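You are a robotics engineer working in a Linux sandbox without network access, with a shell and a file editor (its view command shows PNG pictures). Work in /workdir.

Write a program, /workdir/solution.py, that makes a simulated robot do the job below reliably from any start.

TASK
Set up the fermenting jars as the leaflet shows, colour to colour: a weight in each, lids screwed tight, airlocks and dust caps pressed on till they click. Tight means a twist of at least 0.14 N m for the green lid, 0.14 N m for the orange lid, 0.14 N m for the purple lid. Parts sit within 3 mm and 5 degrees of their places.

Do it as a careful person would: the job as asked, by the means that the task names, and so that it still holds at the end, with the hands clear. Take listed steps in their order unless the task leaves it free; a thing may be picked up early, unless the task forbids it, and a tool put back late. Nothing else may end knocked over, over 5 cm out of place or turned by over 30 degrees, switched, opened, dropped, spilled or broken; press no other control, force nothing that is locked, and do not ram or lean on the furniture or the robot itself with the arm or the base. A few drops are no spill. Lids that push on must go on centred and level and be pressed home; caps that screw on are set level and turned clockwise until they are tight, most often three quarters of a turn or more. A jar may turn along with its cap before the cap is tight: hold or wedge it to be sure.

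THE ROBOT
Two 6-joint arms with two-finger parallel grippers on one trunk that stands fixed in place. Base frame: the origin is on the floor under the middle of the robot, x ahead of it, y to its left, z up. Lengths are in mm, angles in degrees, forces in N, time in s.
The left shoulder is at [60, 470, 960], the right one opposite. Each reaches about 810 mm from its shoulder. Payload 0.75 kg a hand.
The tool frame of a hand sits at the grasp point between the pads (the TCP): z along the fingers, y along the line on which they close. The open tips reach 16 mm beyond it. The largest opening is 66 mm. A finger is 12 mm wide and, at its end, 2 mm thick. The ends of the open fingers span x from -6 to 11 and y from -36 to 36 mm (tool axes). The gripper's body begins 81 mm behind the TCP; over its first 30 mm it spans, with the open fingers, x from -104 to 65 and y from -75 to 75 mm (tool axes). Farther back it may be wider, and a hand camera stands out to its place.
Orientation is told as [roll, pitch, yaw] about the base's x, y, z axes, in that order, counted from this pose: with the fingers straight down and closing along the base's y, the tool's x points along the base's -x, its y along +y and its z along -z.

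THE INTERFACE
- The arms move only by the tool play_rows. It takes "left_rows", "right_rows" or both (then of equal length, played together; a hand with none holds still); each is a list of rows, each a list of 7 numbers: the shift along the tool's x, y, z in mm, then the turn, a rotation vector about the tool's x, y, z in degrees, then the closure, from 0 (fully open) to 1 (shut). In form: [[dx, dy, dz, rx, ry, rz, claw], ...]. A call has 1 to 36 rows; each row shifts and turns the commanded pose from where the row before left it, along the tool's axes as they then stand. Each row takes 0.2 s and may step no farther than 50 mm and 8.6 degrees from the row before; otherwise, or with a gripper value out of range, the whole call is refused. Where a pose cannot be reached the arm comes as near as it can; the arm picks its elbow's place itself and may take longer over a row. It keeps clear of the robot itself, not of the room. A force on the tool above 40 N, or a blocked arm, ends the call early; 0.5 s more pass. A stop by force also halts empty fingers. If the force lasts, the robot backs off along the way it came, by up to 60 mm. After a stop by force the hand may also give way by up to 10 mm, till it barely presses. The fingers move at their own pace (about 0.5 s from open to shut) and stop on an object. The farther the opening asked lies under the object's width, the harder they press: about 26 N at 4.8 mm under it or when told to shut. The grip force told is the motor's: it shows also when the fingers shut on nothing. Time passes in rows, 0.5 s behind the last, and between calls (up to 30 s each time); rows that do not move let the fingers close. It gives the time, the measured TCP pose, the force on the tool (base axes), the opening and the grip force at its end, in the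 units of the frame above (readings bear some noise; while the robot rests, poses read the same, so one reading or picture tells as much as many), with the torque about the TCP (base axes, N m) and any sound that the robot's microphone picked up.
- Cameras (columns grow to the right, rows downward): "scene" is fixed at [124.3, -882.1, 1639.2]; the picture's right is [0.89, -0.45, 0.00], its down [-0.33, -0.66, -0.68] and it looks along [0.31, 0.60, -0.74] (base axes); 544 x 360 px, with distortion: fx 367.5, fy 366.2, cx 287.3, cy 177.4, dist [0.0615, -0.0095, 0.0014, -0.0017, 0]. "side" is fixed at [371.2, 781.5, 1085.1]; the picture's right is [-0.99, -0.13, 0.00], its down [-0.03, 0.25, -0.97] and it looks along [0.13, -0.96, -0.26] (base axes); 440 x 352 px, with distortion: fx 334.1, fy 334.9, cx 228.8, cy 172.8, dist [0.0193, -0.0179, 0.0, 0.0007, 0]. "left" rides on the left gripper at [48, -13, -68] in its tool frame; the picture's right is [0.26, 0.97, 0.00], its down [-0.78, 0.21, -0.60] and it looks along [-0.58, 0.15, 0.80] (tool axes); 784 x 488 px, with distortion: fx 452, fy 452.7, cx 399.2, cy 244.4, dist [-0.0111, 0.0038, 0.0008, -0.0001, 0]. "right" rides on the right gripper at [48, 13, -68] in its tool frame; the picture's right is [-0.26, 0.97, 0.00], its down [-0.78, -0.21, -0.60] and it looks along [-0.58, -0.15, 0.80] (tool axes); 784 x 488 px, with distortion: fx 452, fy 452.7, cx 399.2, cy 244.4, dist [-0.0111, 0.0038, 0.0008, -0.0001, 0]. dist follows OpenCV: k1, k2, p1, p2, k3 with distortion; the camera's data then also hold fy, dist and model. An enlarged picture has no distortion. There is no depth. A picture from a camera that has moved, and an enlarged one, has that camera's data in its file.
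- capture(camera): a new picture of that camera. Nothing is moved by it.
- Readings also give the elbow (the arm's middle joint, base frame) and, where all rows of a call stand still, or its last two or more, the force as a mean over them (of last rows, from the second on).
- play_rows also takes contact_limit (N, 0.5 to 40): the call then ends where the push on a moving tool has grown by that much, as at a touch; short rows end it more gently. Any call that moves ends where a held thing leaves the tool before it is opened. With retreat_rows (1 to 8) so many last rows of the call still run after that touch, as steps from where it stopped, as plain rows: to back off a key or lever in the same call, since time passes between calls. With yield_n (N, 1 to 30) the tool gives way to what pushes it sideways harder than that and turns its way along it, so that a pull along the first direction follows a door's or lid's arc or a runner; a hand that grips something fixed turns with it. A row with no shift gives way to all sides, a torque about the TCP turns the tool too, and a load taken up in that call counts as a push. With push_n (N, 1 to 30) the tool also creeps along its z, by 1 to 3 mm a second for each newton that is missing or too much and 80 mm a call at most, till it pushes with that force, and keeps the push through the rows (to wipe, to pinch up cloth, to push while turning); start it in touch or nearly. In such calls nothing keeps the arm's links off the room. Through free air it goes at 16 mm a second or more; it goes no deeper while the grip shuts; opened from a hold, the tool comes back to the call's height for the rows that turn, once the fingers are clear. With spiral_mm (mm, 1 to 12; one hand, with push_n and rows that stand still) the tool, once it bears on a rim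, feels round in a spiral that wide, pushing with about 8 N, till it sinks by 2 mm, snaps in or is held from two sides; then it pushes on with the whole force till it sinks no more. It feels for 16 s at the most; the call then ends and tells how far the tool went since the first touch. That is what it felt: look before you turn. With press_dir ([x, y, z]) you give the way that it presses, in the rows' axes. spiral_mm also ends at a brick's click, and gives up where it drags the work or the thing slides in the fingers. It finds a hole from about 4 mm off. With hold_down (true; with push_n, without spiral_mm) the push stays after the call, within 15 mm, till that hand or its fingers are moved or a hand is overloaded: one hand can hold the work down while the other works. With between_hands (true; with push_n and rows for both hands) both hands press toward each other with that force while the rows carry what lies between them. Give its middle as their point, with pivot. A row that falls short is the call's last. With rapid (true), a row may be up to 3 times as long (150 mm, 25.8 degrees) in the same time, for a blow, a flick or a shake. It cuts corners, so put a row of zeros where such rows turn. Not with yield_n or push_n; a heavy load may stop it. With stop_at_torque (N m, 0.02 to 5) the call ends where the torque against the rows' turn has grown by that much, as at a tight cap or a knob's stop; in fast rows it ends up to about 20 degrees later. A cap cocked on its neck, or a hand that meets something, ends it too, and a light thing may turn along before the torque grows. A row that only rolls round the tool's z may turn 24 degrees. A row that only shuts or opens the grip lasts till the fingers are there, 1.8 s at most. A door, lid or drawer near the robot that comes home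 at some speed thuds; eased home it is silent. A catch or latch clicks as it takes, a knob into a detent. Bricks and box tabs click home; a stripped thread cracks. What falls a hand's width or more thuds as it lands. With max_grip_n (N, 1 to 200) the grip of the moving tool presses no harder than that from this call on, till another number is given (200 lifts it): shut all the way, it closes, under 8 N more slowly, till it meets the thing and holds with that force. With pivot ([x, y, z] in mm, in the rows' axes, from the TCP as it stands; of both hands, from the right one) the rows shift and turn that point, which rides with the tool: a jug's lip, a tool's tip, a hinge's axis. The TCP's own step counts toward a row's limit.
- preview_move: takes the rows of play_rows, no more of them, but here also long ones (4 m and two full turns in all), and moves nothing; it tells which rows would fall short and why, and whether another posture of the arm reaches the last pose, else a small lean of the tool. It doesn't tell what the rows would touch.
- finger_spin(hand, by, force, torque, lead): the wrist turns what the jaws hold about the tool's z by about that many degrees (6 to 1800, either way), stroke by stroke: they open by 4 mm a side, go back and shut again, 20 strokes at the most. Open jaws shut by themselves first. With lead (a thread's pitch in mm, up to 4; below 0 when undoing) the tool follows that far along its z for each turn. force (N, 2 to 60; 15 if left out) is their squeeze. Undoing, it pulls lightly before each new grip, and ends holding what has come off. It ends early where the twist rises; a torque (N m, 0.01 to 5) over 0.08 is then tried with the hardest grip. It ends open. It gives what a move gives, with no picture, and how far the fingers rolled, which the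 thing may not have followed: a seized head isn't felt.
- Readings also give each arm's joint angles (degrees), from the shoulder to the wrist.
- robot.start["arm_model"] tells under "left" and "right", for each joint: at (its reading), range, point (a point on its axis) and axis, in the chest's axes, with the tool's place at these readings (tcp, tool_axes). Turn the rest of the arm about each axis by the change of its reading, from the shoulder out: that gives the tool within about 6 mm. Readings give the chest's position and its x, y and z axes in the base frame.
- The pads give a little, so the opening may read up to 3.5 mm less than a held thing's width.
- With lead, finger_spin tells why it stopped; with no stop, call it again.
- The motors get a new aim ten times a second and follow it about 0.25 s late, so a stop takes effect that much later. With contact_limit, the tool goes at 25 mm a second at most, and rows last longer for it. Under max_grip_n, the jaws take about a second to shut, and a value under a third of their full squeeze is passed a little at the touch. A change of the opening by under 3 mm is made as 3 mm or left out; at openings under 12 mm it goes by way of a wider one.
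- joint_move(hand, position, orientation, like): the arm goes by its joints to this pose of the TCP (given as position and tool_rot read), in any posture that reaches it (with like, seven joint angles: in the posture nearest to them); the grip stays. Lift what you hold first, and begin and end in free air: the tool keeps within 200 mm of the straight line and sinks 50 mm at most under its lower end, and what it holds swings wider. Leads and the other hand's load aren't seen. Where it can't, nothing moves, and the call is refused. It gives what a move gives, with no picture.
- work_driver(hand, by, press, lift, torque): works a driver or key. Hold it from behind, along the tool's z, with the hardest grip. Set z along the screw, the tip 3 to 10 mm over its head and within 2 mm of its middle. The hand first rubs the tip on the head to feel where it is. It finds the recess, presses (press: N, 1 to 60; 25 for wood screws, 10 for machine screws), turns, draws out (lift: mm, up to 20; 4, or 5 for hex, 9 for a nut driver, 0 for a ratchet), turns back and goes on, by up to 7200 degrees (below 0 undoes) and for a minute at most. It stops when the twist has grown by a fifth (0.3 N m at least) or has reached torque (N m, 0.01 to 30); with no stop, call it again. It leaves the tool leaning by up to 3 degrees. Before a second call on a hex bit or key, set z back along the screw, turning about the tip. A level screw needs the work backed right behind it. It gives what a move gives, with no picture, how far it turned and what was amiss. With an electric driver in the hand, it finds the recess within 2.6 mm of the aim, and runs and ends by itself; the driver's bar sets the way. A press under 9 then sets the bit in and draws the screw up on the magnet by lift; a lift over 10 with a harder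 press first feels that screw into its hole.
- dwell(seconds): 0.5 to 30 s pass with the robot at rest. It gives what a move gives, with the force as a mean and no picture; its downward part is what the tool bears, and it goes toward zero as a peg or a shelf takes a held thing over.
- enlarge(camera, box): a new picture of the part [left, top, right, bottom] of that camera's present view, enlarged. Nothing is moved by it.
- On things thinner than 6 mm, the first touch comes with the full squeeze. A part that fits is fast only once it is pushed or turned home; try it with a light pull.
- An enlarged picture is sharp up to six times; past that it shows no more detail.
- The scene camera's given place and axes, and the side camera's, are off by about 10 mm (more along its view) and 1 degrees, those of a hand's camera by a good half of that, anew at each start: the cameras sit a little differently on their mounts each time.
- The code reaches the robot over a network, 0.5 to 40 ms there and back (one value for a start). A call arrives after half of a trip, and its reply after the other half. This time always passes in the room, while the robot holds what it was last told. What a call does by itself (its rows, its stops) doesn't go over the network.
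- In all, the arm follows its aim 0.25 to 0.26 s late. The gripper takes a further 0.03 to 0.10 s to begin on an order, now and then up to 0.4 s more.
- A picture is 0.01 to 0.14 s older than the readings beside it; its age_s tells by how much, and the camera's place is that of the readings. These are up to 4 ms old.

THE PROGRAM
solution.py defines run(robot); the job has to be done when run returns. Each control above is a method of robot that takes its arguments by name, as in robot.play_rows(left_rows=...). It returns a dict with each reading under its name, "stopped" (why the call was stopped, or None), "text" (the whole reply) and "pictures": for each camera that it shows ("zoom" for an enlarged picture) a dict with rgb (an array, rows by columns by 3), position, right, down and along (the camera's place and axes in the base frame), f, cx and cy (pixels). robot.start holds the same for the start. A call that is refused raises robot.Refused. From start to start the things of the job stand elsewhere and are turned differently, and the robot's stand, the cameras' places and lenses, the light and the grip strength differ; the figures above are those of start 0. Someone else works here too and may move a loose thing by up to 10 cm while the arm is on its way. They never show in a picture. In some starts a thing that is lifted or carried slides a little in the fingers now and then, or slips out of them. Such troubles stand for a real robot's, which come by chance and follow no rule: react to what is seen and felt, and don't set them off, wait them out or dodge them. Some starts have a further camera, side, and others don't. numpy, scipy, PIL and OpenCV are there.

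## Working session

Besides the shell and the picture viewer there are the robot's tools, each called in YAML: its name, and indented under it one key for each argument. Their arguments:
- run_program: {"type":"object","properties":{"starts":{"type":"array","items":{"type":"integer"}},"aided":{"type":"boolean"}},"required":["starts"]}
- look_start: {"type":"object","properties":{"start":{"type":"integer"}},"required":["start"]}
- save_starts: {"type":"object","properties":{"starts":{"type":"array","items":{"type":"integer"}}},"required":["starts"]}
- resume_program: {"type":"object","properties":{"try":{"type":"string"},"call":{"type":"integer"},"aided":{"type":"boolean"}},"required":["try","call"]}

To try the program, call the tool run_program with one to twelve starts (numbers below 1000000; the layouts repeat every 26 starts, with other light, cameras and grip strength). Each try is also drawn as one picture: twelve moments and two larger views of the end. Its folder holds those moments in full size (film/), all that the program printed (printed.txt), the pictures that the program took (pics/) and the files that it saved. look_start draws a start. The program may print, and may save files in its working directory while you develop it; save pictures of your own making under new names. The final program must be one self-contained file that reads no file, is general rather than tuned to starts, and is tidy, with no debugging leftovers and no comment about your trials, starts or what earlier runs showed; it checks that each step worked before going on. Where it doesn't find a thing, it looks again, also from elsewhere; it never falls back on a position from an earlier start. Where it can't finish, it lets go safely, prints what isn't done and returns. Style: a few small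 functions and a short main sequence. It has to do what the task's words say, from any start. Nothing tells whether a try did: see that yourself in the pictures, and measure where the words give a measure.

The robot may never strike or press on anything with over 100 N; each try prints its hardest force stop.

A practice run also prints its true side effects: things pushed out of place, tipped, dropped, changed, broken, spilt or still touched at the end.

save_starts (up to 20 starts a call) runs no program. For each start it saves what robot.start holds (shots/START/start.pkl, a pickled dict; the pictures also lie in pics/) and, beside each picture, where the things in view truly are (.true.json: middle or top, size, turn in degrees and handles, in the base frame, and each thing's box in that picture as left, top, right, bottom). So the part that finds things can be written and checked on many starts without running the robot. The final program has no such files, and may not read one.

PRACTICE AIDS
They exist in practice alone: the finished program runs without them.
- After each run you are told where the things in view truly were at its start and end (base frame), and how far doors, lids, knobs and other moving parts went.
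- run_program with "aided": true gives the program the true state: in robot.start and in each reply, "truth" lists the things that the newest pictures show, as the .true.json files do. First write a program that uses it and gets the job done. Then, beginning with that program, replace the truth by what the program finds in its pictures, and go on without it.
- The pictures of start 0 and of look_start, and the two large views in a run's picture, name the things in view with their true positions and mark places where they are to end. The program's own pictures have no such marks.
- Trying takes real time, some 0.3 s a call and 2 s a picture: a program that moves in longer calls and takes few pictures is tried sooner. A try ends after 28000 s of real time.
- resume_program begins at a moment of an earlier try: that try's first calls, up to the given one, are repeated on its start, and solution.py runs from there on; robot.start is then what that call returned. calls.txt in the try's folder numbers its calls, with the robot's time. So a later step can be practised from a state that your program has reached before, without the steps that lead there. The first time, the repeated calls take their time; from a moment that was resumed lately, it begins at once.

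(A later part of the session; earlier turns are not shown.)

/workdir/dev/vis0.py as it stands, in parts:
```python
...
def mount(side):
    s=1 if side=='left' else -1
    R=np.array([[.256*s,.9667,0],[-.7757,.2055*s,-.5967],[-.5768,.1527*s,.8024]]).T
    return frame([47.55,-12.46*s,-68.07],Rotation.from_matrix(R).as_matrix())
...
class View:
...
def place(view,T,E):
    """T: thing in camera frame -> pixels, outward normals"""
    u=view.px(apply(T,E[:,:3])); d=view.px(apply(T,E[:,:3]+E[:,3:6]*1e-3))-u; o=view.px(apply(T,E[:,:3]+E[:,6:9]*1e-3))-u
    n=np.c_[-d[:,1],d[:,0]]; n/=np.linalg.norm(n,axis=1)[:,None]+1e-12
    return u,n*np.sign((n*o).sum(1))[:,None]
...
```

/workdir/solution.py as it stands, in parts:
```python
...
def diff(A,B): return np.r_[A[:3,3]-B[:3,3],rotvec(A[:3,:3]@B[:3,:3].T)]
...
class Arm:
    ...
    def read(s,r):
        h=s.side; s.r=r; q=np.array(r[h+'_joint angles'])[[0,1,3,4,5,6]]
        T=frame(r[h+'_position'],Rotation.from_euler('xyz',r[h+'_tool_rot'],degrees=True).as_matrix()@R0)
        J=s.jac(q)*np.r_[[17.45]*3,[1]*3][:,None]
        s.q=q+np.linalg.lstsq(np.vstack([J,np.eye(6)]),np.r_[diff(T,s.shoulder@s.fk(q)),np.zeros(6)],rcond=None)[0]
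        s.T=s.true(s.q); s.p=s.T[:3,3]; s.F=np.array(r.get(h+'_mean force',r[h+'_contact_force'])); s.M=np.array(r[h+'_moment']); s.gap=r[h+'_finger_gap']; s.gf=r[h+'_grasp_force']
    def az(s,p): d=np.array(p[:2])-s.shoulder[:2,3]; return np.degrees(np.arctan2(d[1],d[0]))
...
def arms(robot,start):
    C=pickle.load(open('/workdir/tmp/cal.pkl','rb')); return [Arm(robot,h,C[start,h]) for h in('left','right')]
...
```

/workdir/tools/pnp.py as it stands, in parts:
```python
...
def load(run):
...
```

```bash
mkdir -p /workdir/src && cd /workdir && cat > src/a_geometry.py <<'E'
"""Sets up three fermenting jars as their leaflet shows.

The hand cameras find the parts and, in the same pictures, the errors of the arms. The lids have
to be turned by a hand that points straight down, which the arms can't do where the holder
stands; so the empty holder is brought near, filled step by step and slid back to its place.
Lengths are in mm, angles in degrees, forces in N.
"""
from dataclasses import dataclass, field
from itertools import product

import cv2
import numpy as np
from scipy.spatial.transform import Rotation

TABLE = 740.0
UP = np.array([0.0, 0.0, 1.0])
FINGERS_DOWN = np.diag([-1.0, 1.0, -1.0])


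class Trouble(Exception):
    """A step did not go as it should."""


# ---------------------------------------------------------------- geometry

def rot(vector):
    return cv2.Rodrigues(np.radians(np.array(vector, float)))[0]


def frame(point=(0, 0, 0), turn=np.eye(3)):
    pose = np.eye(4)
    pose[:3, :3], pose[:3, 3] = turn, point
    return pose


def upright(point, yaw=0.0):
    return frame(point, rot(UP * yaw))


def yaw_of(pose):
    return np.degrees(np.arctan2(pose[1, 0], pose[0, 0]))


def inv(pose):
    return frame(-pose[:3, :3].T @ pose[:3, 3], pose[:3, :3].T)


def apply(pose, points):
    return points @ pose[:3, :3].T + pose[:3, 3]


def shifted(pose, shift):
    return frame(pose[:3, 3] + shift, pose[:3, :3])


def nudged(pose, step):
    """The pose shifted by step[:3] and turned about its own origin by step[3:]."""
    return frame(pose[:3, 3] + step[:3], rot(step[3:]) @ pose[:3, :3])


def difference(a, b):
    """The step that nudges pose b onto pose a."""
    return np.r_[a[:3, 3] - b[:3, 3], np.degrees(cv2.Rodrigues(a[:3, :3] @ b[:3, :3].T)[0].ravel())]


def attitude(azimuth, tilt):
    """Axes of a hand whose fingers are tilted from the vertical to point toward the azimuth."""
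    return rot(UP * azimuth) @ rot([0, -tilt, 0]) @ FINGERS_DOWN


def norm(vector):
    return np.linalg.norm(vector, axis=-1)


def solve(misfit, x, sigma, scale, rounds=3):
    """Robust Gauss-Newton fit. misfit(x) gives residuals and weights; x is held near 0 by sigma."""
    prior = np.array(sigma, float) ** -2
    for _ in range(rounds):
        residual, weight = misfit(x)
        slopes = np.array([misfit(x + 1e-3 * axis)[0] - residual for axis in np.eye(len(x))]) / 1e-3
        slopes_weighted = slopes * weight / (1 + (residual / scale) ** 2) / max(scale / 2, 0.5) ** 2
        x = x - np.linalg.solve(slopes_weighted @ slopes.T + np.diag(prior),
                                slopes_weighted @ residual + prior * x)
    return x

E
cat > src/b_arm.py <<'E'

# ---------------------------------------------------------------- arms

LINKS = [(0, 0, 0), (0, 0, 0), (59.55, 0, 300), (0, 0, 200), (0, 0, 100), (0, 0, 104.7)]
JOINT_RANGE = np.array([(-170, -100, 12, -170, -100, -170), (170, 66, 172, 170, 121, 170)])
STIFFNESS = np.radians([43, 250, 227, 78, 80, 10.4])     # N m per degree
FRICTION = np.array([0.18, 0.6, 0.4, 0.18, 0.14, 0.3])   # degrees by which a moving joint trails
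JOINT_STEP = np.array([3.5, 4, 5, 7, 6, 8])              # degrees per row
WIDEST = 66.0


class Arm:
    """One arm, commanded in joint angles so that sag, friction and pushes can be allowed for."""

    def __init__(self, robot, side):
        self.robot, self.side = robot, side
        self.sign = sign = -1 if side == "left" else 1
        self.shoulder = frame([60, -470 * sign, 960])
        self.axes = np.array([(0, 0, sign), (0, 1, 0), (0, 1, 0)] + [(0, 0, sign), (0, 1, 0), (0, 0, sign)], float)
        camera_axes = [[-0.256 * sign, 0.9667, 0], [-0.7757, -0.2055 * sign, -0.5967], [-0.5768, -0.1527 * sign, 0.8024]]
        self.mount = frame([47.55, 12.46 * sign, -68.07], Rotation.from_matrix(camera_axes).as_matrix().T)
        self.errors = np.zeros(18)   # of the joints' zeros, the shoulder's pose and the camera's mount
        self.closure, self.load = 0.0, 0.0
        self.held = None             # the thing in the fingers
        self.in_hand = None          # its pose in the tool frame
        self.read(robot.start)
        self.command, self.in_step = self.q, False

    def chain(self, q):
        poses = [np.eye(4)]
        for link, axis, angle in zip(LINKS, self.axes, q):
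            poses.append(poses[-1] @ frame(link, rot(axis * angle)))
        return poses[1:] + [poses[-1] @ frame([0, 0, 95])]

    def jacobian(self, q):
        chain = self.chain(q)
        axes = np.array([pose[:3, :3] @ axis for pose, axis in zip(chain, self.axes)])
        levers = np.array([chain[-1][:3, 3] - pose[:3, 3] for pose in chain[:-1]]) / 1000
        return np.hstack([np.cross(axes, levers), axes]).T

    def tool(self, q, errors=None):
        """Where the tool truly is at these joint readings."""
        errors = self.errors if errors is None else errors
        return nudged(self.shoulder, errors[6:12]) @ self.chain(q + errors[:6])[-1]

    def lens(self, errors=None):
        """The hand camera's pose in the tool frame."""
        return nudged(self.mount, (self.errors if errors is None else errors)[12:])

    @property
    def pose(self):
        return self.tool(self.q)

    def bearing(self, point):
        return np.degrees(np.arctan2(point[1] - self.shoulder[1, 3], point[0] - self.shoulder[0, 3]))

    def joints(self, pose, near=None, reach=596):
        """The joint readings at this tool pose, or None where the arm can't take it."""
        pose = inv(nudged(self.shoulder, self.errors[6:12])) @ pose
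        wrist = pose[:3, 3] - 199.7 * pose[:3, 2]
        upper, fore, crank = 305.85, 300.0, 11.227
        if not 170 < norm(wrist) < reach:
            return None
        bend = np.arccos((wrist @ wrist - upper ** 2 - fore ** 2) / (2 * upper * fore))
        swing = np.degrees(np.arctan2(wrist[1], wrist[0]))
        pitch = np.degrees(np.arctan2(norm(wrist[:2]), wrist[2])
                           - np.arctan2(fore * np.sin(bend), upper + fore * np.cos(bend)))
        hand = (rot(UP * swing) @ rot([0, pitch + np.degrees(bend), 0])).T @ pose[:3, :3]
        wrist_angles = np.degrees([self.sign * np.arctan2(hand[1, 2], hand[0, 2]), np.arccos(np.clip(hand[2, 2], -1, 1)),
                                   self.sign * np.arctan2(hand[2, 1], -hand[2, 0])])
        q = np.r_[self.sign * swing, pitch - crank, np.degrees(bend) + crank, wrist_angles] - self.errors[:6]
        if near is not None:
            q[5] = near[5] + (q[5] - near[5] + 180) % 360 - 180
        return q if (q > JOINT_RANGE[0]).all() and (q < JOINT_RANGE[1]).all() and q[4] > 10 else None

    def read(self, reply):
        """Takes the readings over; the tool's pose refines the more coarsely told joint angles."""
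        side = self.side
        q = np.delete(reply[side + "_joint angles"], 2)
        axes = Rotation.from_euler("xyz", reply[side + "_tool_rot"], degrees=True).as_matrix() @ FINGERS_DOWN
        rest = difference(frame(reply[side + "_position"], axes), self.shoulder @ self.chain(q)[-1])
        slopes = self.jacobian(q) * np.repeat([np.radians(1000), 1], 3)[:, None]
        self.q = q + np.linalg.solve(slopes.T @ slopes + np.eye(6), slopes.T @ rest)
        self.gap, self.twist = reply[side + "_finger_gap"], reply[side + "_moment"][2]
        self.heard = str(reply.get("heard") or "")

    def sag(self, q):
        """Degrees by which the arm's own weight bends each joint."""
        chain = self.chain(q)
        at = [pose[:3, 3] for pose in chain]
        weights = [(2, 0.2 * at[1] + 0.8 * at[2], 6.0), (3, (at[2] + at[3]) / 2, 2.4), (4, (at[3] + at[4]) / 2, 3.1),
                   (5, (at[4] + at[5]) / 2, 0.9), (6, apply(chain[-1], np.array([-10, 0, -105])), 4.2)]
        levers = [sum((centre - at[joint]) * weight for link, centre, weight in weights if link > joint) for joint in range(6)]
        axes = [pose[:3, :3] @ axis for pose, axis in zip(chain, self.axes)]
        return (np.cross(levers, UP) * axes).sum(1) / 1000 / STIFFNESS

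    def aim(self, q, heading, force):
        """The command that brings the joints to q, moving by heading, with the tool exerting force."""
        push = self.jacobian(q)[:3].T @ (np.array(force, float) + UP * self.load) / STIFFNESS
        return q + self.sag(q) + FRICTION * np.tanh(heading / 0.2) + push

    def jump(self, q):
        """A move by the joints through free air, after which the command is known exactly."""
        command = self.aim(q, q - self.q, (0, 0, 0))
        pose = self.shoulder @ self.chain(command)[-1]
        angles = Rotation.from_matrix(pose[:3, :3] @ FINGERS_DOWN).as_euler("xyz", degrees=True)
        self.read(self.robot.joint_move(hand=self.side, position=pose[:3, 3].tolist(), orientation=angles.tolist(),
                                        like=np.insert(command, 2, 0).tolist()))
        self.command, self.in_step = command, True

    def play(self, commands):
        """Plays the joint commands as rows; raises Trouble where the robot ends a call early."""
        poses = [self.chain(q)[-1] for q in [self.command, *commands]]
        rows = [[*difference(inv(a) @ b, np.eye(4)).tolist(), self.closure] for a, b in zip(poses, poses[1:])]
        self.command = commands[-1]
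        for first in range(0, len(rows), 36):
            reply = self.robot.play_rows(**{self.side + "_rows": rows[first:first + 36]})
            self.read(reply)
            if reply["stopped"] or "approached as far" in reply["text"]:
                self.command, self.in_step = self.q + self.sag(self.q), False
                raise Trouble(f"the {self.side} arm was stopped: {reply['stopped'] or 'out of reach'}")

    def follow(self, path, force=(0, 0, 0), rest=2):
        """Moves through the joint angles of the path, about one a row."""
        path = np.array(path)
        headings = np.diff([self.q, *path], axis=0)
        headings[-1] = path[-1] - (path[-5] if len(path) > 4 else self.q)
        commands = [self.command]
        for q, heading in zip(path, headings):
            last, command = commands[-1], self.aim(q, heading, force)
            step = difference(self.chain(command)[-1], self.chain(last)[-1])
            parts = int(max(norm(step[:3]) / 45, norm(step[3:]) / 8.2, np.abs(command - last).max() / 8)) + 1
            commands += list(np.linspace(last, command, parts + 1)[1:])
        self.play(commands[1:] + [commands[-1]] * rest)

    def line(self, start, goal, step=25):
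        """The eased straight path from the joint angles start to the pose goal, or None."""
        begin = self.tool(start)
        way = difference(goal, begin)
        count = int(max(norm(way[:3]) / step, norm(way[3:]) / min(6, step / 3))) + 1
        path = [start]
        for part in eased(count):
            path.append(self.joints(nudged(begin, way * part), path[-1], reach=603))
            if path[-1] is None or np.abs(path[-1] - path[-2]).max() > 25:
                return None
        return path[1:]

    def move(self, goal, step=25, force=(0, 0, 0)):
        path = self.line(self.q, goal, step)
        if path is None:
            raise Trouble(f"the {self.side} arm can't take a straight way")
        self.follow(path, force)

    def grip(self, opening):
        self.closure = float(1 - opening / WIDEST)
        self.play([self.command] * 3)


def eased(count):
    """Fractions of a way that start and end gently."""
    if count < 3:
        return np.arange(1, count + 1) / count
    return (1 - np.cos(np.linspace(0, np.pi, int(count * 1.4) + 1)[1:])) / 2


def swing(start, goal):
    """The eased path that is straight in the joints."""
    return [start + (goal - start) * part for part in eased(int(np.max(np.abs(goal - start) / JOINT_STEP)) + 1)]

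E
cat > src/rec.py <<'E'

# ---- development recorder (not part of the final program)
import pickle as _pk, os as _os, time as _time
np.set_printoptions(precision=1, suppress=True, linewidth=220)
def say(*a):
    with open('log.txt', 'a') as f: print(*a, file=f)
class Recorder:
    def __init__(s, robot):
        s.robot, s.start, s.Refused, s.n, s.truth, s.time = robot, robot.start, robot.Refused, 0, {}, 0
        _os.makedirs('rec', exist_ok=True); s.keep('start', {}, robot.start)
    def keep(s, name, k, r):
        s.last = r; s.time = r.get('time', s.time); pics = {c: {a: b for a, b in p.items() if a != 'rgb'} for c, p in (r.get('pictures') or {}).items()}
        for c, p in (r.get('pictures') or {}).items(): pics[c]['png'] = cv2.imencode('.png', p['rgb'], [16, 1])[1]
        _pk.dump(dict(name=name, args=k, reply={**r, 'pictures': pics}), open(f'rec/{s.n:04d}.pkl', 'wb')); s.n += 1
    def __getattr__(s, name):
        def call(**k):
            r = getattr(s.robot, name)(**k); s.keep(name, k, r); return r
        return call
MOVES = []
def _logged(method):
    inner = getattr(Arm, method)
    def outer(s, *a, **k):
        q0 = s.q
        try: return inner(s, *a, **k)
        finally:
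            r = s.robot.last; e = ''
            if method == 'follow':
                e = f'e{difference(s.pose, s.tool(a[0][-1]))} n{len(a[0])}'
                MOVES.append(dict(side=s.side, q0=q0, path=np.array(a[0]), q=s.q, cmd=s.command, load=s.load, force=(a[1:2] or [k.get('force', (0, 0, 0))])[0], held=s.held is not None)); _pk.dump(MOVES, open('moves.pkl', 'wb'))
            extra = [l for l in r['text'].split('\n') if not l.startswith(('left_', 'right_', 'time', 'chest', 'left joints', 'right joints'))]
            say(f"  #{s.robot.n - 1} {s.robot.time:.0f}s {s.side[0]} {method} p{s.pose[:3, 3]}", e, f"F{np.round(r[s.side + '_contact_force']).astype(int)} Mz{s.twist} g{s.gap}", r['stopped'] or '', extra or '')
    setattr(Arm, method, outer)
for _m in ('follow', 'jump', 'grip'): _logged(_m)
E
cat > dev/s1.py <<'E'

def viewpoint(arm, point, tilt, turn, distance):
    R=attitude(arm.bearing(point)+turn,tilt); return frame(np.r_[point,TABLE]-R@(arm.mount[:3,3]+arm.mount[:3,2]*distance),R)
SURVEY=dict(right=[((420,-430),-15,0,280),((580,-430),0,35,300),((730,-400),10,-25,320),((660,-260),5,20,300),((440,-230),-12,-50,280),((570,-110),5,15,320),((400,-60),0,-20,280),((400,-120),15,35,300)],
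  left=[((420,250),-15,0,280),((610,250),5,30,330),((610,110),10,-20,330),((420,110),-10,50,280),((560,-40),15,15,340),((390,-20),0,-30,280),((400,-100),15,15,300)])
def run(robot):
    robot=Recorder(robot); L,R=Arm(robot,'left'),Arm(robot,'right')
    home={L:frame([300,330,1020],attitude(-30,0)),R:frame([330,-450,1000],attitude(5,0))}
    for A in(L,R): A.jump(A.joints(home[A]))
    for A in(R,L):
        for i,(p,t,a,d) in enumerate(SURVEY[A.side]):
            q=A.joints(viewpoint(A,p,t,a,d))
            A.closure=[0,1,0,1,.5,0,1,0][i]*1.; A.follow(swing(A.q,q),rest=3); robot.capture(camera=A.side)
        A.closure=0.; A.follow(swing(A.q,A.joints(home[A])))
E
cat > dev/s1b.py <<'E'
    if abs(robot.start['left_position'][0]-336.3)<3 and robot.start['right_position'][1]<-700:
        L.follow(swing(L.q,L.joints(frame([330,170,930],attitude(-85,54)))))
        for az,g in((0,0),(60,1),(90,0)):
            R.closure=g*1.; R.follow(swing(R.q,R.joints(frame([380,-150,850],attitude(az,0))))); robot.capture(camera='left')
E
cat > mk.sh <<'E'
#!/bin/bash
cat "$@" > /workdir/solution.py
E
chmod +x mk.sh; ./mk.sh src/a_geometry.py src/b_arm.py src/rec.py dev/s1.py dev/s1b.py
python3 - <<'E'
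import pickle,types
exec(open('solution.py').read())
r=types.SimpleNamespace(start=pickle.load(open('shots/0/start.pkl','rb')))
for h in('right','left'):
    A=Arm(r,h)
    for s in SURVEY[h]:
        T=viewpoint(A,*s); q=A.joints(T); print(h,s,T[:3,3],q, None if q is None else np.abs(difference(A.tool(q),T)).max())
L=Arm(r,'left'); print(L.joints(frame([330,170,930],attitude(-85,54))))
import timeit
q=L.q; print([timeit.timeit(f,number=200)*5 for f in(lambda:L.chain(q),lambda:L.joints(T),lambda:L.aim(q,q,(0,0,0)),lambda:difference(T,T))])
E
```

```text
right ((420, -430), -15, 0, 280) [ 347.5 -407.6  920.8] [ 11.4   4.1 114.    1.3  76.9   4.6] 0.00273863600216373
right ((580, -430), 0, 35, 300) [ 461.8 -483.9  912.7] [ -2.   13.8 100.8   0.   65.4 -41.4] 0.0026754691408541476
right ((730, -400), 10, -25, 320) [ 583.3 -310.9  902.1] [19.2 36.6 66.2 -6.6 69.4 40.1] 0.003182426183343523
right ((660, -260), 5, 20, 300) [ 530.5 -322.9  901.1] [ 16.6  27.9  81.    2.1  66.5 -23.5] 0.003031500975794188
right ((440, -230), -12, -50, 280) [ 374.1 -177.1  916.9] [38.4 22.4 87.6 10.2 77.  53.2] 0.002346593279582976
right ((570, -110), 5, 15, 320) [ 444.1 -204.2  916.1] [ 34.1  22.   87.6   1.5  65.6 -16.7] 0.002470716643642845
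right ((400, -60), 0, -20, 280) [286.3 -91.4 896.6] [59.1 21.7 91.9  0.  66.3 28.8] 0.0025509890292880755
right ((400, -120), 15, 35, 300) [ 340.6 -278.5  874.3] [ 27.3   2.8 126.4  17.7  43.2 -65.7] 0.00279144375940632
left ((420, 250), -15, 0, 280) [344.9 260.4 920.8] [35.7 14.2 99.9  1.1 80.9  4. ] 0.0023029848721307644
left ((610, 250), 5, 30, 330) [457.6 189.7 923.5] [36.6 26.  79.6 -3.7 70.8 45.9] 0.0024950011591613475
left ((610, 110), 10, -20, 330) [474.9 227.3 909. ] [ 28.6  22.4  88.9   4.8  59.7 -26.7] 0.0026299838862655633
left ((420, 110), -10, 50, 280) [337.9  72.4 914. ] [51.6 32.6 71.   8.4 82.1 55.1] 0.002573202495767646
left ((560, -40), 15, 15, 340) [370.7  25.9 899.3] [57.5 32.  75.6 -7.8 59.2 30.2] 0.002756678831417503
left ((390, -20), 0, -30, 280) [351.9  91.6 896.6] [ 52.4  28.3  81.   -0.   70.6 -33.7] 0.002514243028642227
left ((400, -100), 15, 15, 300) [257.8  -8.3 874.3] [70.  29.2 85.6 -8.2 51.9 30.2] 0.0030051554923460344
[  28.5    3.1  131.    80.7   43.1 -118.9]
[0.13554461000239826, 0.15397143500194943, 0.8019935899983466, 0.04754569500164507]
```

run_program:
  starts: [0,2,10,16,21,29,38,45]
  aided: true

```text
start 0: the program ran to its end; ended at 89 s after 41 calls; force stops 0; side effects: none; picture: runs/017_start0/film.png
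truly, at the start (base frame, mm): jar holder middle [630.0, -124.0, 755.0], turned -107.0 degrees; cabbage jar middle [565.0, 229.0, 795.0], turned -80.0 degrees; pickle weight middle [418.0, -69.0, 753.0], turned -51.0 degrees; carrot jar middle [675.0, 144.0, 795.0], turned -87.0 degrees; pickle weight middle [467.0, -158.0, 753.0], turned -87.0 degrees; beetroot jar middle [534.0, 90.0, 795.0], turned -90.0 degrees; pickle weight middle [465.0, -228.0, 753.0], turned -92.0 degrees; green lid middle [449.0, -486.0, 754.0], turned -115.0 degrees; green airlock middle [759.0, -417.0, 782.0], turned -68.0 degrees; green dust cap middle [398.0, 204.0, 749.0], turned -70.0 degrees; orange lid middle [609.0, -334.0, 754.0], turned -91.0 degrees; orange airlock middle [783.0, -477.0, 782.0], turned -68.0 degrees; orange dust cap middle [369.0, 23.0, 749.0], turned -109.0 degrees; purple lid middle [388.0, -296.0, 754.0], turned -103.0 degrees; purple airlock middle [735.0, -356.0, 782.0], turned -68.0 degrees; purple dust cap middle [400.0, 89.0, 749.0], turned -69.0 degrees
truly, at the end (base frame, mm): jar holder middle [630.0, -124.0, 755.0], turned -107.0 degrees; cabbage jar middle [565.0, 229.0, 795.0], turned -80.0 degrees; pickle weight middle [418.0, -69.0, 753.0], turned -51.0 degrees; carrot jar middle [675.0, 144.0, 795.0], turned -87.0 degrees; pickle weight middle [467.0, -158.0, 753.0], turned -87.0 degrees; beetroot jar middle [534.0, 90.0, 795.0], turned -90.0 degrees; pickle weight middle [465.0, -228.0, 753.0], turned -92.0 degrees; green lid middle [449.0, -486.0, 754.0], turned -115.0 degrees; green airlock middle [759.0, -417.0, 782.0], turned -68.0 degrees; green dust cap middle [398.0, 204.0, 749.0], turned -70.0 degrees; orange lid middle [609.0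, -334.0, 754.0], turned -91.0 degrees; orange airlock middle [783.0, -477.0, 782.0], turned -68.0 degrees; orange dust cap middle [369.0, 23.0, 749.0], turned -109.0 degrees; purple lid middle [388.0, -296.0, 754.0], turned -103.0 degrees; purple airlock middle [735.0, -356.0, 782.0], turned -68.0 degrees; purple dust cap middle [400.0, 89.0, 749.0], turned -69.0 degrees

start 2: the program ran to its end; ended at 72 s after 34 calls; force stops 0; side effects: none; picture: runs/017_start2/film.png
truly, at the start (base frame, mm): jar holder middle [592.0, -162.0, 755.0], turned -92.0 degrees; cabbage jar middle [546.0, 211.0, 795.0], turned -98.0 degrees; pickle weight middle [453.0, -28.0, 753.0], turned -111.0 degrees; carrot jar middle [648.0, 175.0, 795.0], turned -120.0 degrees; pickle weight middle [457.0, -145.0, 753.0], turned -63.0 degrees; beetroot jar middle [545.0, 75.0, 795.0], turned -72.0 degrees; pickle weight middle [485.0, -276.0, 753.0], turned -115.0 degrees; green lid middle [521.0, -496.0, 754.0], turned -84.0 degrees; green airlock middle [705.0, -451.0, 782.0], turned -125.0 degrees; green dust cap middle [468.0, 213.0, 749.0], turned -125.0 degrees; orange lid middle [558.0, -410.0, 754.0], turned -101.0 degrees; orange airlock middle [668.0, -504.0, 782.0], turned -125.0 degrees; orange dust cap middle [409.0, 53.0, 749.0], turned -98.0 degrees; purple lid middle [386.0, -339.0, 754.0], turned -62.0 degrees; purple airlock middle [742.0, -398.0, 782.0], turned -125.0 degrees; purple dust cap middle [342.0, 41.0, 749.0], turned -115.0 degrees
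truly, at the end (base frame, mm): jar holder middle [592.0, -162.0, 755.0], turned -92.0 degrees; cabbage jar middle [546.0, 211.0, 795.0], turned -98.0 degrees; pickle weight middle [453.0, -28.0, 753.0], turned -111.0 degrees; carrot jar middle [648.0, 175.0, 795.0], turned -120.0 degrees; pickle weight middle [457.0, -145.0, 753.0], turned -63.0 degrees; beetroot jar middle [545.0, 75.0, 795.0], turned -72.0 degrees; pickle weight middle [485.0, -276.0, 753.0], turned -115.0 degrees; green lid middle [521.0, -496.0, 754.0], turned -84.0 degrees; green airlock middle [705.0, -451.0, 782.0], turned -125.0 degrees; green dust cap middle [468.0, 213.0, 749.0], turned -125.0 degrees; orange lid middle [558.0, -410.0, 754.0], turned -101.0 degrees; orange airlock middle [668.0, -504.0, 782.0], turned -125.0 degrees; orange dust cap middle [409.0, 53.0, 749.0], turned -98.0 degrees; purple lid middle [386.0, -339.0, 754.0], turned -62.0 degrees; purple airlock middle [742.0, -398.0, 782.0], turned -125.0 degrees; purple dust cap middle [342.0, 41.0, 749.0], turned -115.0 degrees

start 10: the program ran to its end; ended at 72 s after 34 calls; force stops 0; side effects: none; picture: runs/017_start10/film.png
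truly, at the start (base frame, mm): jar holder middle [627.0, -67.0, 755.0], turned -92.0 degrees; cabbage jar middle [626.0, 318.0, 795.0], turned -86.0 degrees; pickle weight middle [465.0, 52.0, 753.0], turned -72.0 degrees; carrot jar middle [659.0, 177.0, 795.0], turned -117.0 degrees; pickle weight middle [468.0, -58.0, 753.0], turned -69.0 degrees; beetroot jar middle [567.0, 180.0, 795.0], turned -85.0 degrees; pickle weight middle [416.0, -132.0, 753.0], turned -99.0 degrees; green lid middle [444.0, -338.0, 754.0], turned -73.0 degrees; green airlock middle [771.0, -332.0, 782.0], turned -110.0 degrees; green dust cap middle [340.0, 197.0, 749.0], turned -74.0 degrees; orange lid middle [594.0, -292.0, 754.0], turned -71.0 degrees; orange airlock middle [749.0, -394.0, 782.0], turned -110.0 degrees; orange dust cap middle [478.0, 126.0, 749.0], turned -75.0 degrees; purple lid middle [494.0, -242.0, 754.0], turned -108.0 degrees; purple airlock middle [793.0, -271.0, 782.0], turned -110.0 degrees; purple dust cap middle [497.0, 260.0, 749.0], turned -97.0 degrees
truly, at the end (base frame, mm): jar holder middle [627.0, -67.0, 755.0], turned -92.0 degrees; cabbage jar middle [626.0, 318.0, 795.0], turned -86.0 degrees; pickle weight middle [465.0, 52.0, 753.0], turned -72.0 degrees; carrot jar middle [659.0, 177.0, 795.0], turned -117.0 degrees; pickle weight middle [468.0, -58.0, 753.0], turned -69.0 degrees; beetroot jar middle [567.0, 180.0, 795.0], turned -85.0 degrees; pickle weight middle [416.0, -132.0, 753.0], turned -99.0 degrees; green lid middle [444.0, -338.0, 754.0], turned -73.0 degrees; green airlock middle [771.0, -332.0, 782.0], turned -110.0 degrees; green dust cap middle [340.0, 197.0, 749.0], turned -74.0 degrees; orange lid middle [594.0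, -292.0, 754.0], turned -71.0 degrees; orange airlock middle [749.0, -394.0, 782.0], turned -110.0 degrees; orange dust cap middle [478.0, 126.0, 749.0], turned -75.0 degrees; purple lid middle [494.0, -242.0, 754.0], turned -108.0 degrees; purple airlock middle [793.0, -271.0, 782.0], turned -110.0 degrees; purple dust cap middle [497.0, 260.0, 749.0], turned -97.0 degrees

start 16: the program ran to its end; ended at 89 s after 41 calls; force stops 0; side effects: none; picture: runs/017_start16/film.png
truly, at the start (base frame, mm): jar holder middle [626.0, -140.0, 755.0], turned -69.0 degrees; cabbage jar middle [568.0, 194.0, 795.0], turned -93.0 degrees; pickle weight middle [439.0, -69.0, 753.0], turned -78.0 degrees; carrot jar middle [656.0, 133.0, 795.0], turned -98.0 degrees; pickle weight middle [444.0, -156.0, 753.0], turned -117.0 degrees; beetroot jar middle [560.0, 98.0, 795.0], turned -99.0 degrees; pickle weight middle [482.0, -247.0, 753.0], turned -95.0 degrees; green lid middle [387.0, -379.0, 754.0], turned -105.0 degrees; green airlock middle [698.0, -457.0, 782.0], turned -85.0 degrees; green dust cap middle [472.0, 196.0, 749.0], turned -121.0 degrees; orange lid middle [582.0, -415.0, 754.0], turned -91.0 degrees; orange airlock middle [704.0, -521.0, 782.0], turned -85.0 degrees; orange dust cap middle [456.0, 29.0, 749.0], turned -118.0 degrees; purple lid middle [356.0, -289.0, 754.0], turned -94.0 degrees; purple airlock middle [692.0, -392.0, 782.0], turned -85.0 degrees; purple dust cap middle [340.0, 38.0, 749.0], turned -67.0 degrees
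truly, at the end (base frame, mm): jar holder middle [626.0, -140.0, 755.0], turned -69.0 degrees; cabbage jar middle [568.0, 194.0, 795.0], turned -93.0 degrees; pickle weight middle [439.0, -69.0, 753.0], turned -78.0 degrees; carrot jar middle [656.0, 133.0, 795.0], turned -98.0 degrees; pickle weight middle [444.0, -156.0, 753.0], turned -117.0 degrees; beetroot jar middle [560.0, 98.0, 795.0], turned -99.0 degrees; pickle weight middle [482.0, -247.0, 753.0], turned -95.0 degrees; green lid middle [387.0, -379.0, 754.0], turned -105.0 degrees; green airlock middle [698.0, -457.0, 782.0], turned -85.0 degrees; green dust cap middle [472.0, 196.0, 749.0], turned -121.0 degrees; orange lid middle [582.0, -415.0, 754.0], turned -91.0 degrees; orange airlock middle [704.0, -521.0, 782.0], turned -85.0 degrees; orange dust cap middle [456.0, 29.0, 749.0], turned -118.0 degrees; purple lid middle [356.0, -289.0, 754.0], turned -94.0 degrees; purple airlock middle [692.0, -392.0, 782.0], turned -85.0 degrees; purple dust cap middle [340.0, 38.0, 749.0], turned -67.0 degrees

start 21: the program ran to its end; ended at 71 s after 34 calls; force stops 0; side effects: none; picture: runs/017_start21/film.png
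truly, at the start (base frame, mm): jar holder middle [600.0, -125.0, 755.0], turned -99.0 degrees; cabbage jar middle [565.0, 181.0, 795.0], turned -67.0 degrees; pickle weight middle [468.0, -42.0, 753.0], turned -75.0 degrees; carrot jar middle [677.0, 172.0, 795.0], turned -82.0 degrees; pickle weight middle [460.0, -117.0, 753.0], turned -71.0 degrees; beetroot jar middle [602.0, 77.0, 795.0], turned -88.0 degrees; pickle weight middle [462.0, -229.0, 753.0], turned -83.0 degrees; green lid middle [573.0, -513.0, 754.0], turned -72.0 degrees; green airlock middle [741.0, -347.0, 782.0], turned -88.0 degrees; green dust cap middle [463.0, 243.0, 749.0], turned -99.0 degrees; orange lid middle [575.0, -385.0, 754.0], turned -75.0 degrees; orange airlock middle [743.0, -412.0, 782.0], turned -88.0 degrees; orange dust cap middle [380.0, -57.0, 749.0], turned -65.0 degrees; purple lid middle [413.0, -364.0, 754.0], turned -56.0 degrees; purple airlock middle [739.0, -282.0, 782.0], turned -88.0 degrees; purple dust cap middle [383.0, 60.0, 749.0], turned -63.0 degrees
truly, at the end (base frame, mm): jar holder middle [600.0, -125.0, 755.0], turned -99.0 degrees; cabbage jar middle [565.0, 181.0, 795.0], turned -67.0 degrees; pickle weight middle [468.0, -42.0, 753.0], turned -75.0 degrees; carrot jar middle [677.0, 172.0, 795.0], turned -82.0 degrees; pickle weight middle [460.0, -117.0, 753.0], turned -71.0 degrees; beetroot jar middle [602.0, 77.0, 795.0], turned -88.0 degrees; pickle weight middle [462.0, -229.0, 753.0], turned -83.0 degrees; green lid middle [573.0, -513.0, 754.0], turned -72.0 degrees; green airlock middle [741.0, -347.0, 782.0], turned -88.0 degrees; green dust cap middle [463.0, 243.0, 749.0], turned -99.0 degrees; orange lid middle [575.0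, -385.0, 754.0], turned -75.0 degrees; orange airlock middle [743.0, -412.0, 782.0], turned -88.0 degrees; orange dust cap middle [380.0, -57.0, 749.0], turned -65.0 degrees; purple lid middle [413.0, -364.0, 754.0], turned -56.0 degrees; purple airlock middle [739.0, -282.0, 782.0], turned -88.0 degrees; purple dust cap middle [383.0, 60.0, 749.0], turned -63.0 degrees

start 29: the program ran to its end; ended at 73 s after 34 calls; force stops 0; side effects: none; picture: runs/017_start29/film.png
truly, at the start (base frame, mm): jar holder middle [613.0, -135.0, 755.0], turned -80.0 degrees; cabbage jar middle [549.0, 200.0, 795.0], turned -75.0 degrees; pickle weight middle [468.0, -49.0, 753.0], turned -99.0 degrees; carrot jar middle [681.0, 176.0, 795.0], turned -97.0 degrees; pickle weight middle [436.0, -133.0, 753.0], turned -83.0 degrees; beetroot jar middle [568.0, 106.0, 795.0], turned -97.0 degrees; pickle weight middle [428.0, -234.0, 753.0], turned -85.0 degrees; green lid middle [491.0, -505.0, 754.0], turned -96.0 degrees; green airlock middle [714.0, -404.0, 782.0], turned -112.0 degrees; green dust cap middle [402.0, 164.0, 749.0], turned -65.0 degrees; orange lid middle [603.0, -396.0, 754.0], turned -91.0 degrees; orange airlock middle [690.0, -464.0, 782.0], turned -112.0 degrees; orange dust cap middle [426.0, 48.0, 749.0], turned -109.0 degrees; purple lid middle [434.0, -313.0, 754.0], turned -97.0 degrees; purple airlock middle [738.0, -343.0, 782.0], turned -112.0 degrees; purple dust cap middle [483.0, 126.0, 749.0], turned -89.0 degrees
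truly, at the end (base frame, mm): jar holder middle [613.0, -135.0, 755.0], turned -80.0 degrees; cabbage jar middle [549.0, 200.0, 795.0], turned -75.0 degrees; pickle weight middle [468.0, -49.0, 753.0], turned -99.0 degrees; carrot jar middle [681.0, 176.0, 795.0], turned -97.0 degrees; pickle weight middle [436.0, -133.0, 753.0], turned -83.0 degrees; beetroot jar middle [568.0, 106.0, 795.0], turned -97.0 degrees; pickle weight middle [428.0, -234.0, 753.0], turned -85.0 degrees; green lid middle [491.0, -505.0, 754.0], turned -96.0 degrees; green airlock middle [714.0, -404.0, 782.0], turned -112.0 degrees; green dust cap middle [402.0, 164.0, 749.0], turned -65.0 degrees; orange lid middle [603.0, -396.0, 754.0], turned -91.0 degrees; orange airlock middle [690.0, -464.0, 782.0], turned -112.0 degrees; orange dust cap middle [426.0, 48.0, 749.0], turned -109.0 degrees; purple lid middle [434.0, -313.0, 754.0], turned -97.0 degrees; purple airlock middle [738.0, -343.0, 782.0], turned -112.0 degrees; purple dust cap middle [483.0, 126.0, 749.0], turned -89.0 degrees

start 38: the program ran to its end; ended at 72 s after 34 calls; force stops 0; side effects: none; picture: runs/017_start38/film.png
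truly, at the start (base frame, mm): jar holder middle [588.0, -74.0, 755.0], turned -89.0 degrees; cabbage jar middle [548.0, 318.0, 795.0], turned -97.0 degrees; pickle weight middle [474.0, 34.0, 753.0], turned -112.0 degrees; carrot jar middle [684.0, 148.0, 795.0], turned -73.0 degrees; pickle weight middle [467.0, -37.0, 753.0], turned -90.0 degrees; beetroot jar middle [563.0, 155.0, 795.0], turned -99.0 degrees; pickle weight middle [496.0, -106.0, 753.0], turned -105.0 degrees; green lid middle [484.0, -399.0, 754.0], turned -87.0 degrees; green airlock middle [739.0, -333.0, 782.0], turned -98.0 degrees; green dust cap middle [382.0, 179.0, 749.0], turned -117.0 degrees; orange lid middle [631.0, -309.0, 754.0], turned -71.0 degrees; orange airlock middle [730.0, -397.0, 782.0], turned -98.0 degrees; orange dust cap middle [489.0, 163.0, 749.0], turned -86.0 degrees; purple lid middle [523.0, -281.0, 754.0], turned -62.0 degrees; purple airlock middle [748.0, -268.0, 782.0], turned -98.0 degrees; purple dust cap middle [458.0, 223.0, 749.0], turned -76.0 degrees
truly, at the end (base frame, mm): jar holder middle [588.0, -74.0, 755.0], turned -89.0 degrees; cabbage jar middle [548.0, 318.0, 795.0], turned -97.0 degrees; pickle weight middle [474.0, 34.0, 753.0], turned -112.0 degrees; carrot jar middle [684.0, 148.0, 795.0], turned -73.0 degrees; pickle weight middle [467.0, -37.0, 753.0], turned -90.0 degrees; beetroot jar middle [563.0, 155.0, 795.0], turned -99.0 degrees; pickle weight middle [496.0, -106.0, 753.0], turned -105.0 degrees; green lid middle [484.0, -399.0, 754.0], turned -87.0 degrees; green airlock middle [739.0, -333.0, 782.0], turned -98.0 degrees; green dust cap middle [382.0, 179.0, 749.0], turned -117.0 degrees; orange lid middle [631.0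, -309.0, 754.0], turned -71.0 degrees; orange airlock middle [730.0, -397.0, 782.0], turned -98.0 degrees; orange dust cap middle [489.0, 163.0, 749.0], turned -86.0 degrees; purple lid middle [523.0, -281.0, 754.0], turned -62.0 degrees; purple airlock middle [748.0, -268.0, 782.0], turned -98.0 degrees; purple dust cap middle [458.0, 223.0, 749.0], turned -76.0 degrees

start 45: the program ran to its end; ended at 73 s after 34 calls; force stops 0; side effects: none; picture: runs/017_start45/film.png
truly, at the start (base frame, mm): jar holder middle [575.0, -134.0, 755.0], turned -94.0 degrees; cabbage jar middle [550.0, 223.0, 795.0], turned -72.0 degrees; pickle weight middle [406.0, -132.0, 753.0], turned -106.0 degrees; carrot jar middle [678.0, 162.0, 795.0], turned -57.0 degrees; pickle weight middle [472.0, -157.0, 753.0], turned -78.0 degrees; beetroot jar middle [543.0, 115.0, 795.0], turned -104.0 degrees; pickle weight middle [477.0, -256.0, 753.0], turned -83.0 degrees; green lid middle [400.0, -443.0, 754.0], turned -52.0 degrees; green airlock middle [769.0, -374.0, 782.0], turned -121.0 degrees; green dust cap middle [464.0, 237.0, 749.0], turned -99.0 degrees; orange lid middle [644.0, -383.0, 754.0], turned -68.0 degrees; orange airlock middle [736.0, -430.0, 782.0], turned -121.0 degrees; orange dust cap middle [452.0, -25.0, 749.0], turned -118.0 degrees; purple lid middle [471.0, -344.0, 754.0], turned -72.0 degrees; purple airlock middle [802.0, -318.0, 782.0], turned -121.0 degrees; purple dust cap middle [453.0, 119.0, 749.0], turned -99.0 degrees
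truly, at the end (base frame, mm): jar holder middle [575.0, -134.0, 755.0], turned -94.0 degrees; cabbage jar middle [550.0, 223.0, 795.0], turned -72.0 degrees; pickle weight middle [406.0, -132.0, 753.0], turned -106.0 degrees; carrot jar middle [678.0, 162.0, 795.0], turned -57.0 degrees; pickle weight middle [472.0, -157.0, 753.0], turned -78.0 degrees; beetroot jar middle [543.0, 115.0, 795.0], turned -104.0 degrees; pickle weight middle [477.0, -256.0, 753.0], turned -83.0 degrees; green lid middle [400.0, -443.0, 754.0], turned -52.0 degrees; green airlock middle [769.0, -374.0, 782.0], turned -121.0 degrees; green dust cap middle [464.0, 237.0, 749.0], turned -99.0 degrees; orange lid middle [644.0, -383.0, 754.0], turned -68.0 degrees; orange airlock middle [736.0, -430.0, 782.0], turned -121.0 degrees; orange dust cap middle [452.0, -25.0, 749.0], turned -118.0 degrees; purple lid middle [471.0, -344.0, 754.0], turned -72.0 degrees; purple airlock middle [802.0, -318.0, 782.0], turned -121.0 degrees; purple dust cap middle [453.0, 119.0, 749.0], turned -99.0 degrees
```

```bash
cd /workdir && cat runs/017_start0/log.txt | cut -c1-150 | head -24; cat > tools/rec.py <<'E'
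import pickle,glob,cv2,numpy as np
def load(run,n):
    d=pickle.load(open(f'{run}/rec/{n:04d}.pkl','rb'))
    for p in d['reply']['pictures'].values(): p['rgb']=cv2.imdecode(p.pop('png'),1)
    return d
def calls(run): return [load(run,n) for n in range(len(glob.glob(run+'/rec/*.pkl')))]
def save(ims,cols=2,scale=1):
    ims=[cv2.resize(i,None,fx=scale,fy=scale,interpolation=cv2.INTER_AREA) if scale!=1 else i for i in ims]
    while len(ims)%cols: ims.append(ims[0]*0)
    cv2.imwrite('/workdir/tmp/s.png',np.vstack([np.hstack(ims[i:i+cols]) for i in range(0,len(ims),cols)])[:,:,::-1])
E
rm -f tmp/s.png; python3 - <<'E'
import sys; sys.path.insert(0,'tools')
from rec import *
import types
exec(open('src/a_geometry.py').read()+open('src/b_arm.py').read())
sys.path.insert(0,'dev'); import vis0
C=[c for c in calls('runs/017_start0') if c['name']=='capture'][-3:]
ims=[]
for c in C:
    r=c['reply']; p=r['pictures']['left']; v=vis0.View(p); R=Arm(types.SimpleNamespace(start=r),'right'); im=np.ascontiguousarray(np.rot90(p['rgb'],0)).copy()
    im=np.uint8(255*(im/255.)**.55)
    T=inv(v.T)@R.pose
    tip=v.px(apply(T,np.array([[2.5,0,16.]])))[0]; cv2.circle(im,tuple(np.int32(tip)),3,(255,0,0),-1)
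    for z in(-81,-111):
        cv2.polylines(im,[np.int32(v.px(apply(T,np.array([[-104,-75,z],[65,-75,z],[65,75,z],[-104,75,z]],float))))],True,(0,255,0),1)
    ims.append(im[::-1,::-1])
save(ims)
E
```

```text
  #1 2s l jump p[ 300.7  328.7 1021.9]  F[ 5 -3  3] Mz0.09 g65.9  
  #2 3s r jump p[ 331.1 -450.7 1001.5]  F[ 6 -1  1] Mz0.12 g65.9  
  #3 6s r follow p[ 348.  -407.3  920.5] e[ 0.5  0.3 -0.3  0.1 -0.2 -0.1] n7 F[-5 -2 -1] Mz0.07 g65.9  
  #5 9s r follow p[ 463.7 -483.3  914.1] e[ 1.9  0.6  1.4 -0.3 -0.2  0.2] n8 F[-7  1  0] Mz-0.12 g0.0  
  #7 14s r follow p[ 583.  -312.4  905.8] e[-0.3 -1.5  3.7 -0.1 -0.1  0.2] n15 F[-10  -4   0] Mz0.09 g65.9  
  #9 18s r follow p[ 530.7 -321.3  901.9] e[ 0.2  1.6  0.8 -0.  -0.2  0.1] n11 F[9 4 0] Mz-0.05 g0.0  
  #11 23s r follow p[ 374.5 -177.7  917.6] e[ 0.4 -0.6  0.7  0.1 -0.   0. ] n14 F[ 8  6 -2] Mz0.07 g33.0  
  #13 27s r follow p[ 444.2 -203.3  914.6] e[ 0.1  0.9 -1.5  0.   0.1  0. ] n12 F[ 5  4 -1] Mz-0.1 g65.9  
  #15 31s r follow p[286.3 -91.6 896.5] e[-0.  -0.2 -0.1 -0.2 -0.2  0.2] n11 F[ 5  6 -2] Mz0.09 g0.0  
  #17 36s r follow p[ 341.  -277.5  875.1] e[ 0.4  1.   0.8  0.1 -0.4 -0.2] n16 F[ 4  2 -1] Mz-0.06 g65.9  
  #19 41s r follow p[ 330.4 -448.5 1002.6] e[ 0.4  1.5  2.6 -0.2  0.   0.3] n12 F[ 0  2 -4] Mz0.03 g65.9  
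  #20 44s l follow p[344.7 261.2 920.6] e[-0.2  0.8 -0.2 -0.2 -0.2  0.2] n11 F[-5  5  1] Mz-0.13 g65.9  
  #22 48s l follow p[458.8 189.6 925.4] e[ 1.1 -0.1  1.8 -0.2 -0.2 -0.1] n8 F[-7  6  0] Mz-0.05 g0.0  
  #24 52s l follow p[475.  226.8 909.7] e[ 0.1 -0.4  0.7 -0.2 -0.1 -0. ] n14 F[ 6 -4 -2] Mz0.07 g65.9  
  #26 57s l follow p[337.8  73.1 916.7] e[-0.1  0.7  2.7 -0.1  0.1  0. ] n15 F[-4  8 -1] Mz-0.05 g0.0  
  #28 60s l follow p[372.1  26.5 899.1] e[ 1.4  0.6 -0.2  0.1  0.1  0.2] n5 F[  6 -10  -1] Mz0.09 g33.0  
  #30 64s l follow p[350.9  89.9 897.4] e[-1.  -1.7  0.8 -0.3 -0.1 -0.1] n11 F[ 5 -8 -1] Mz0.05 g65.9  
  #32 68s l follow p[257.7  -8.8 876.4] e[-0.1 -0.5  2.1 -0.1 -0.1 -0.1] n11 F[0 1 2] Mz-0.04 g0.0  
  #34 72s l follow p[ 299.7  329.2 1021.5] e[-0.3 -0.8  1.5 -0.3 -0.3 -0.3] n16 F[ 4 -4  2] Mz0.09 g65.9  
  #35 78s l follow p[329.1 168.9 929.9] e[-0.9 -1.1 -0.1 -0.   0.3 -0.2] n21 F[ 0 -1  3] Mz-0.08 g65.9  
  #36 83s r follow p[ 382.1 -149.9  852.6] e[ 2.1  0.1  2.6  0.3 -0.3  0.2] n16 F[-5 -6  1] Mz0.05 g65.9  
  #38 87s r follow p[ 381.2 -150.2  853.2] e[ 1.2 -0.2  3.2  0.1 -0.  -0.2] n11 F[-1 -2  0] Mz-0.09 g0.0  
  #40 89s r follow p[ 381.4 -150.   852. ] e[ 1.4  0.   2.   0.2 -0.2 -0.3] n5 F[1 0 3] Mz-0.15 g65.9  Traceback (most recent call last):
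  File "<stdin>", line 9, in <module>
  File "<string>", line 111, in __init__
  File "<string>", line 164, in read
KeyError: 'right_joint angles'
```

View /workdir/tmp/s.png

```text
The path /workdir/tmp/s.png does not exist. Please provide a valid path.
```

```bash
cd /workdir && rm -f tmp/s.png; python3 - <<'E'
import sys; sys.path.insert(0,'tools')
from rec import *
import types
exec(open('src/a_geometry.py').read()+open('src/b_arm.py').read())
sys.path.insert(0,'dev'); import vis0
A=calls('runs/017_start0')
ims=[]
for n in(37,39,41):
    r=A[n]['reply']; p=r['pictures']['left']; v=vis0.View(p); R=Arm(types.SimpleNamespace(start=A[n-1]['reply']),'right'); im=p['rgb'].copy()
    im=np.uint8(255*(im/255.)**.55)
    T=inv(v.T)@R.pose
    tip=v.px(apply(T,np.array([[2.5,0,16.]])))[0]; cv2.circle(im,tuple(np.int32(tip)),3,(255,0,0),-1)
    for z in(-81,-111):
        cv2.polylines(im,[np.int32(v.px(apply(T,np.array([[-104,-75,z],[65,-75,z],[65,75,z],[-104,75,z]],float))))],True,(0,255,0),1)
    ims.append(im[::-1,::-1])
save(ims); print(r.keys())
E
```

```text
dict_keys(['stopped', 'text', 'taken', 'truth', 'pictures'])
```

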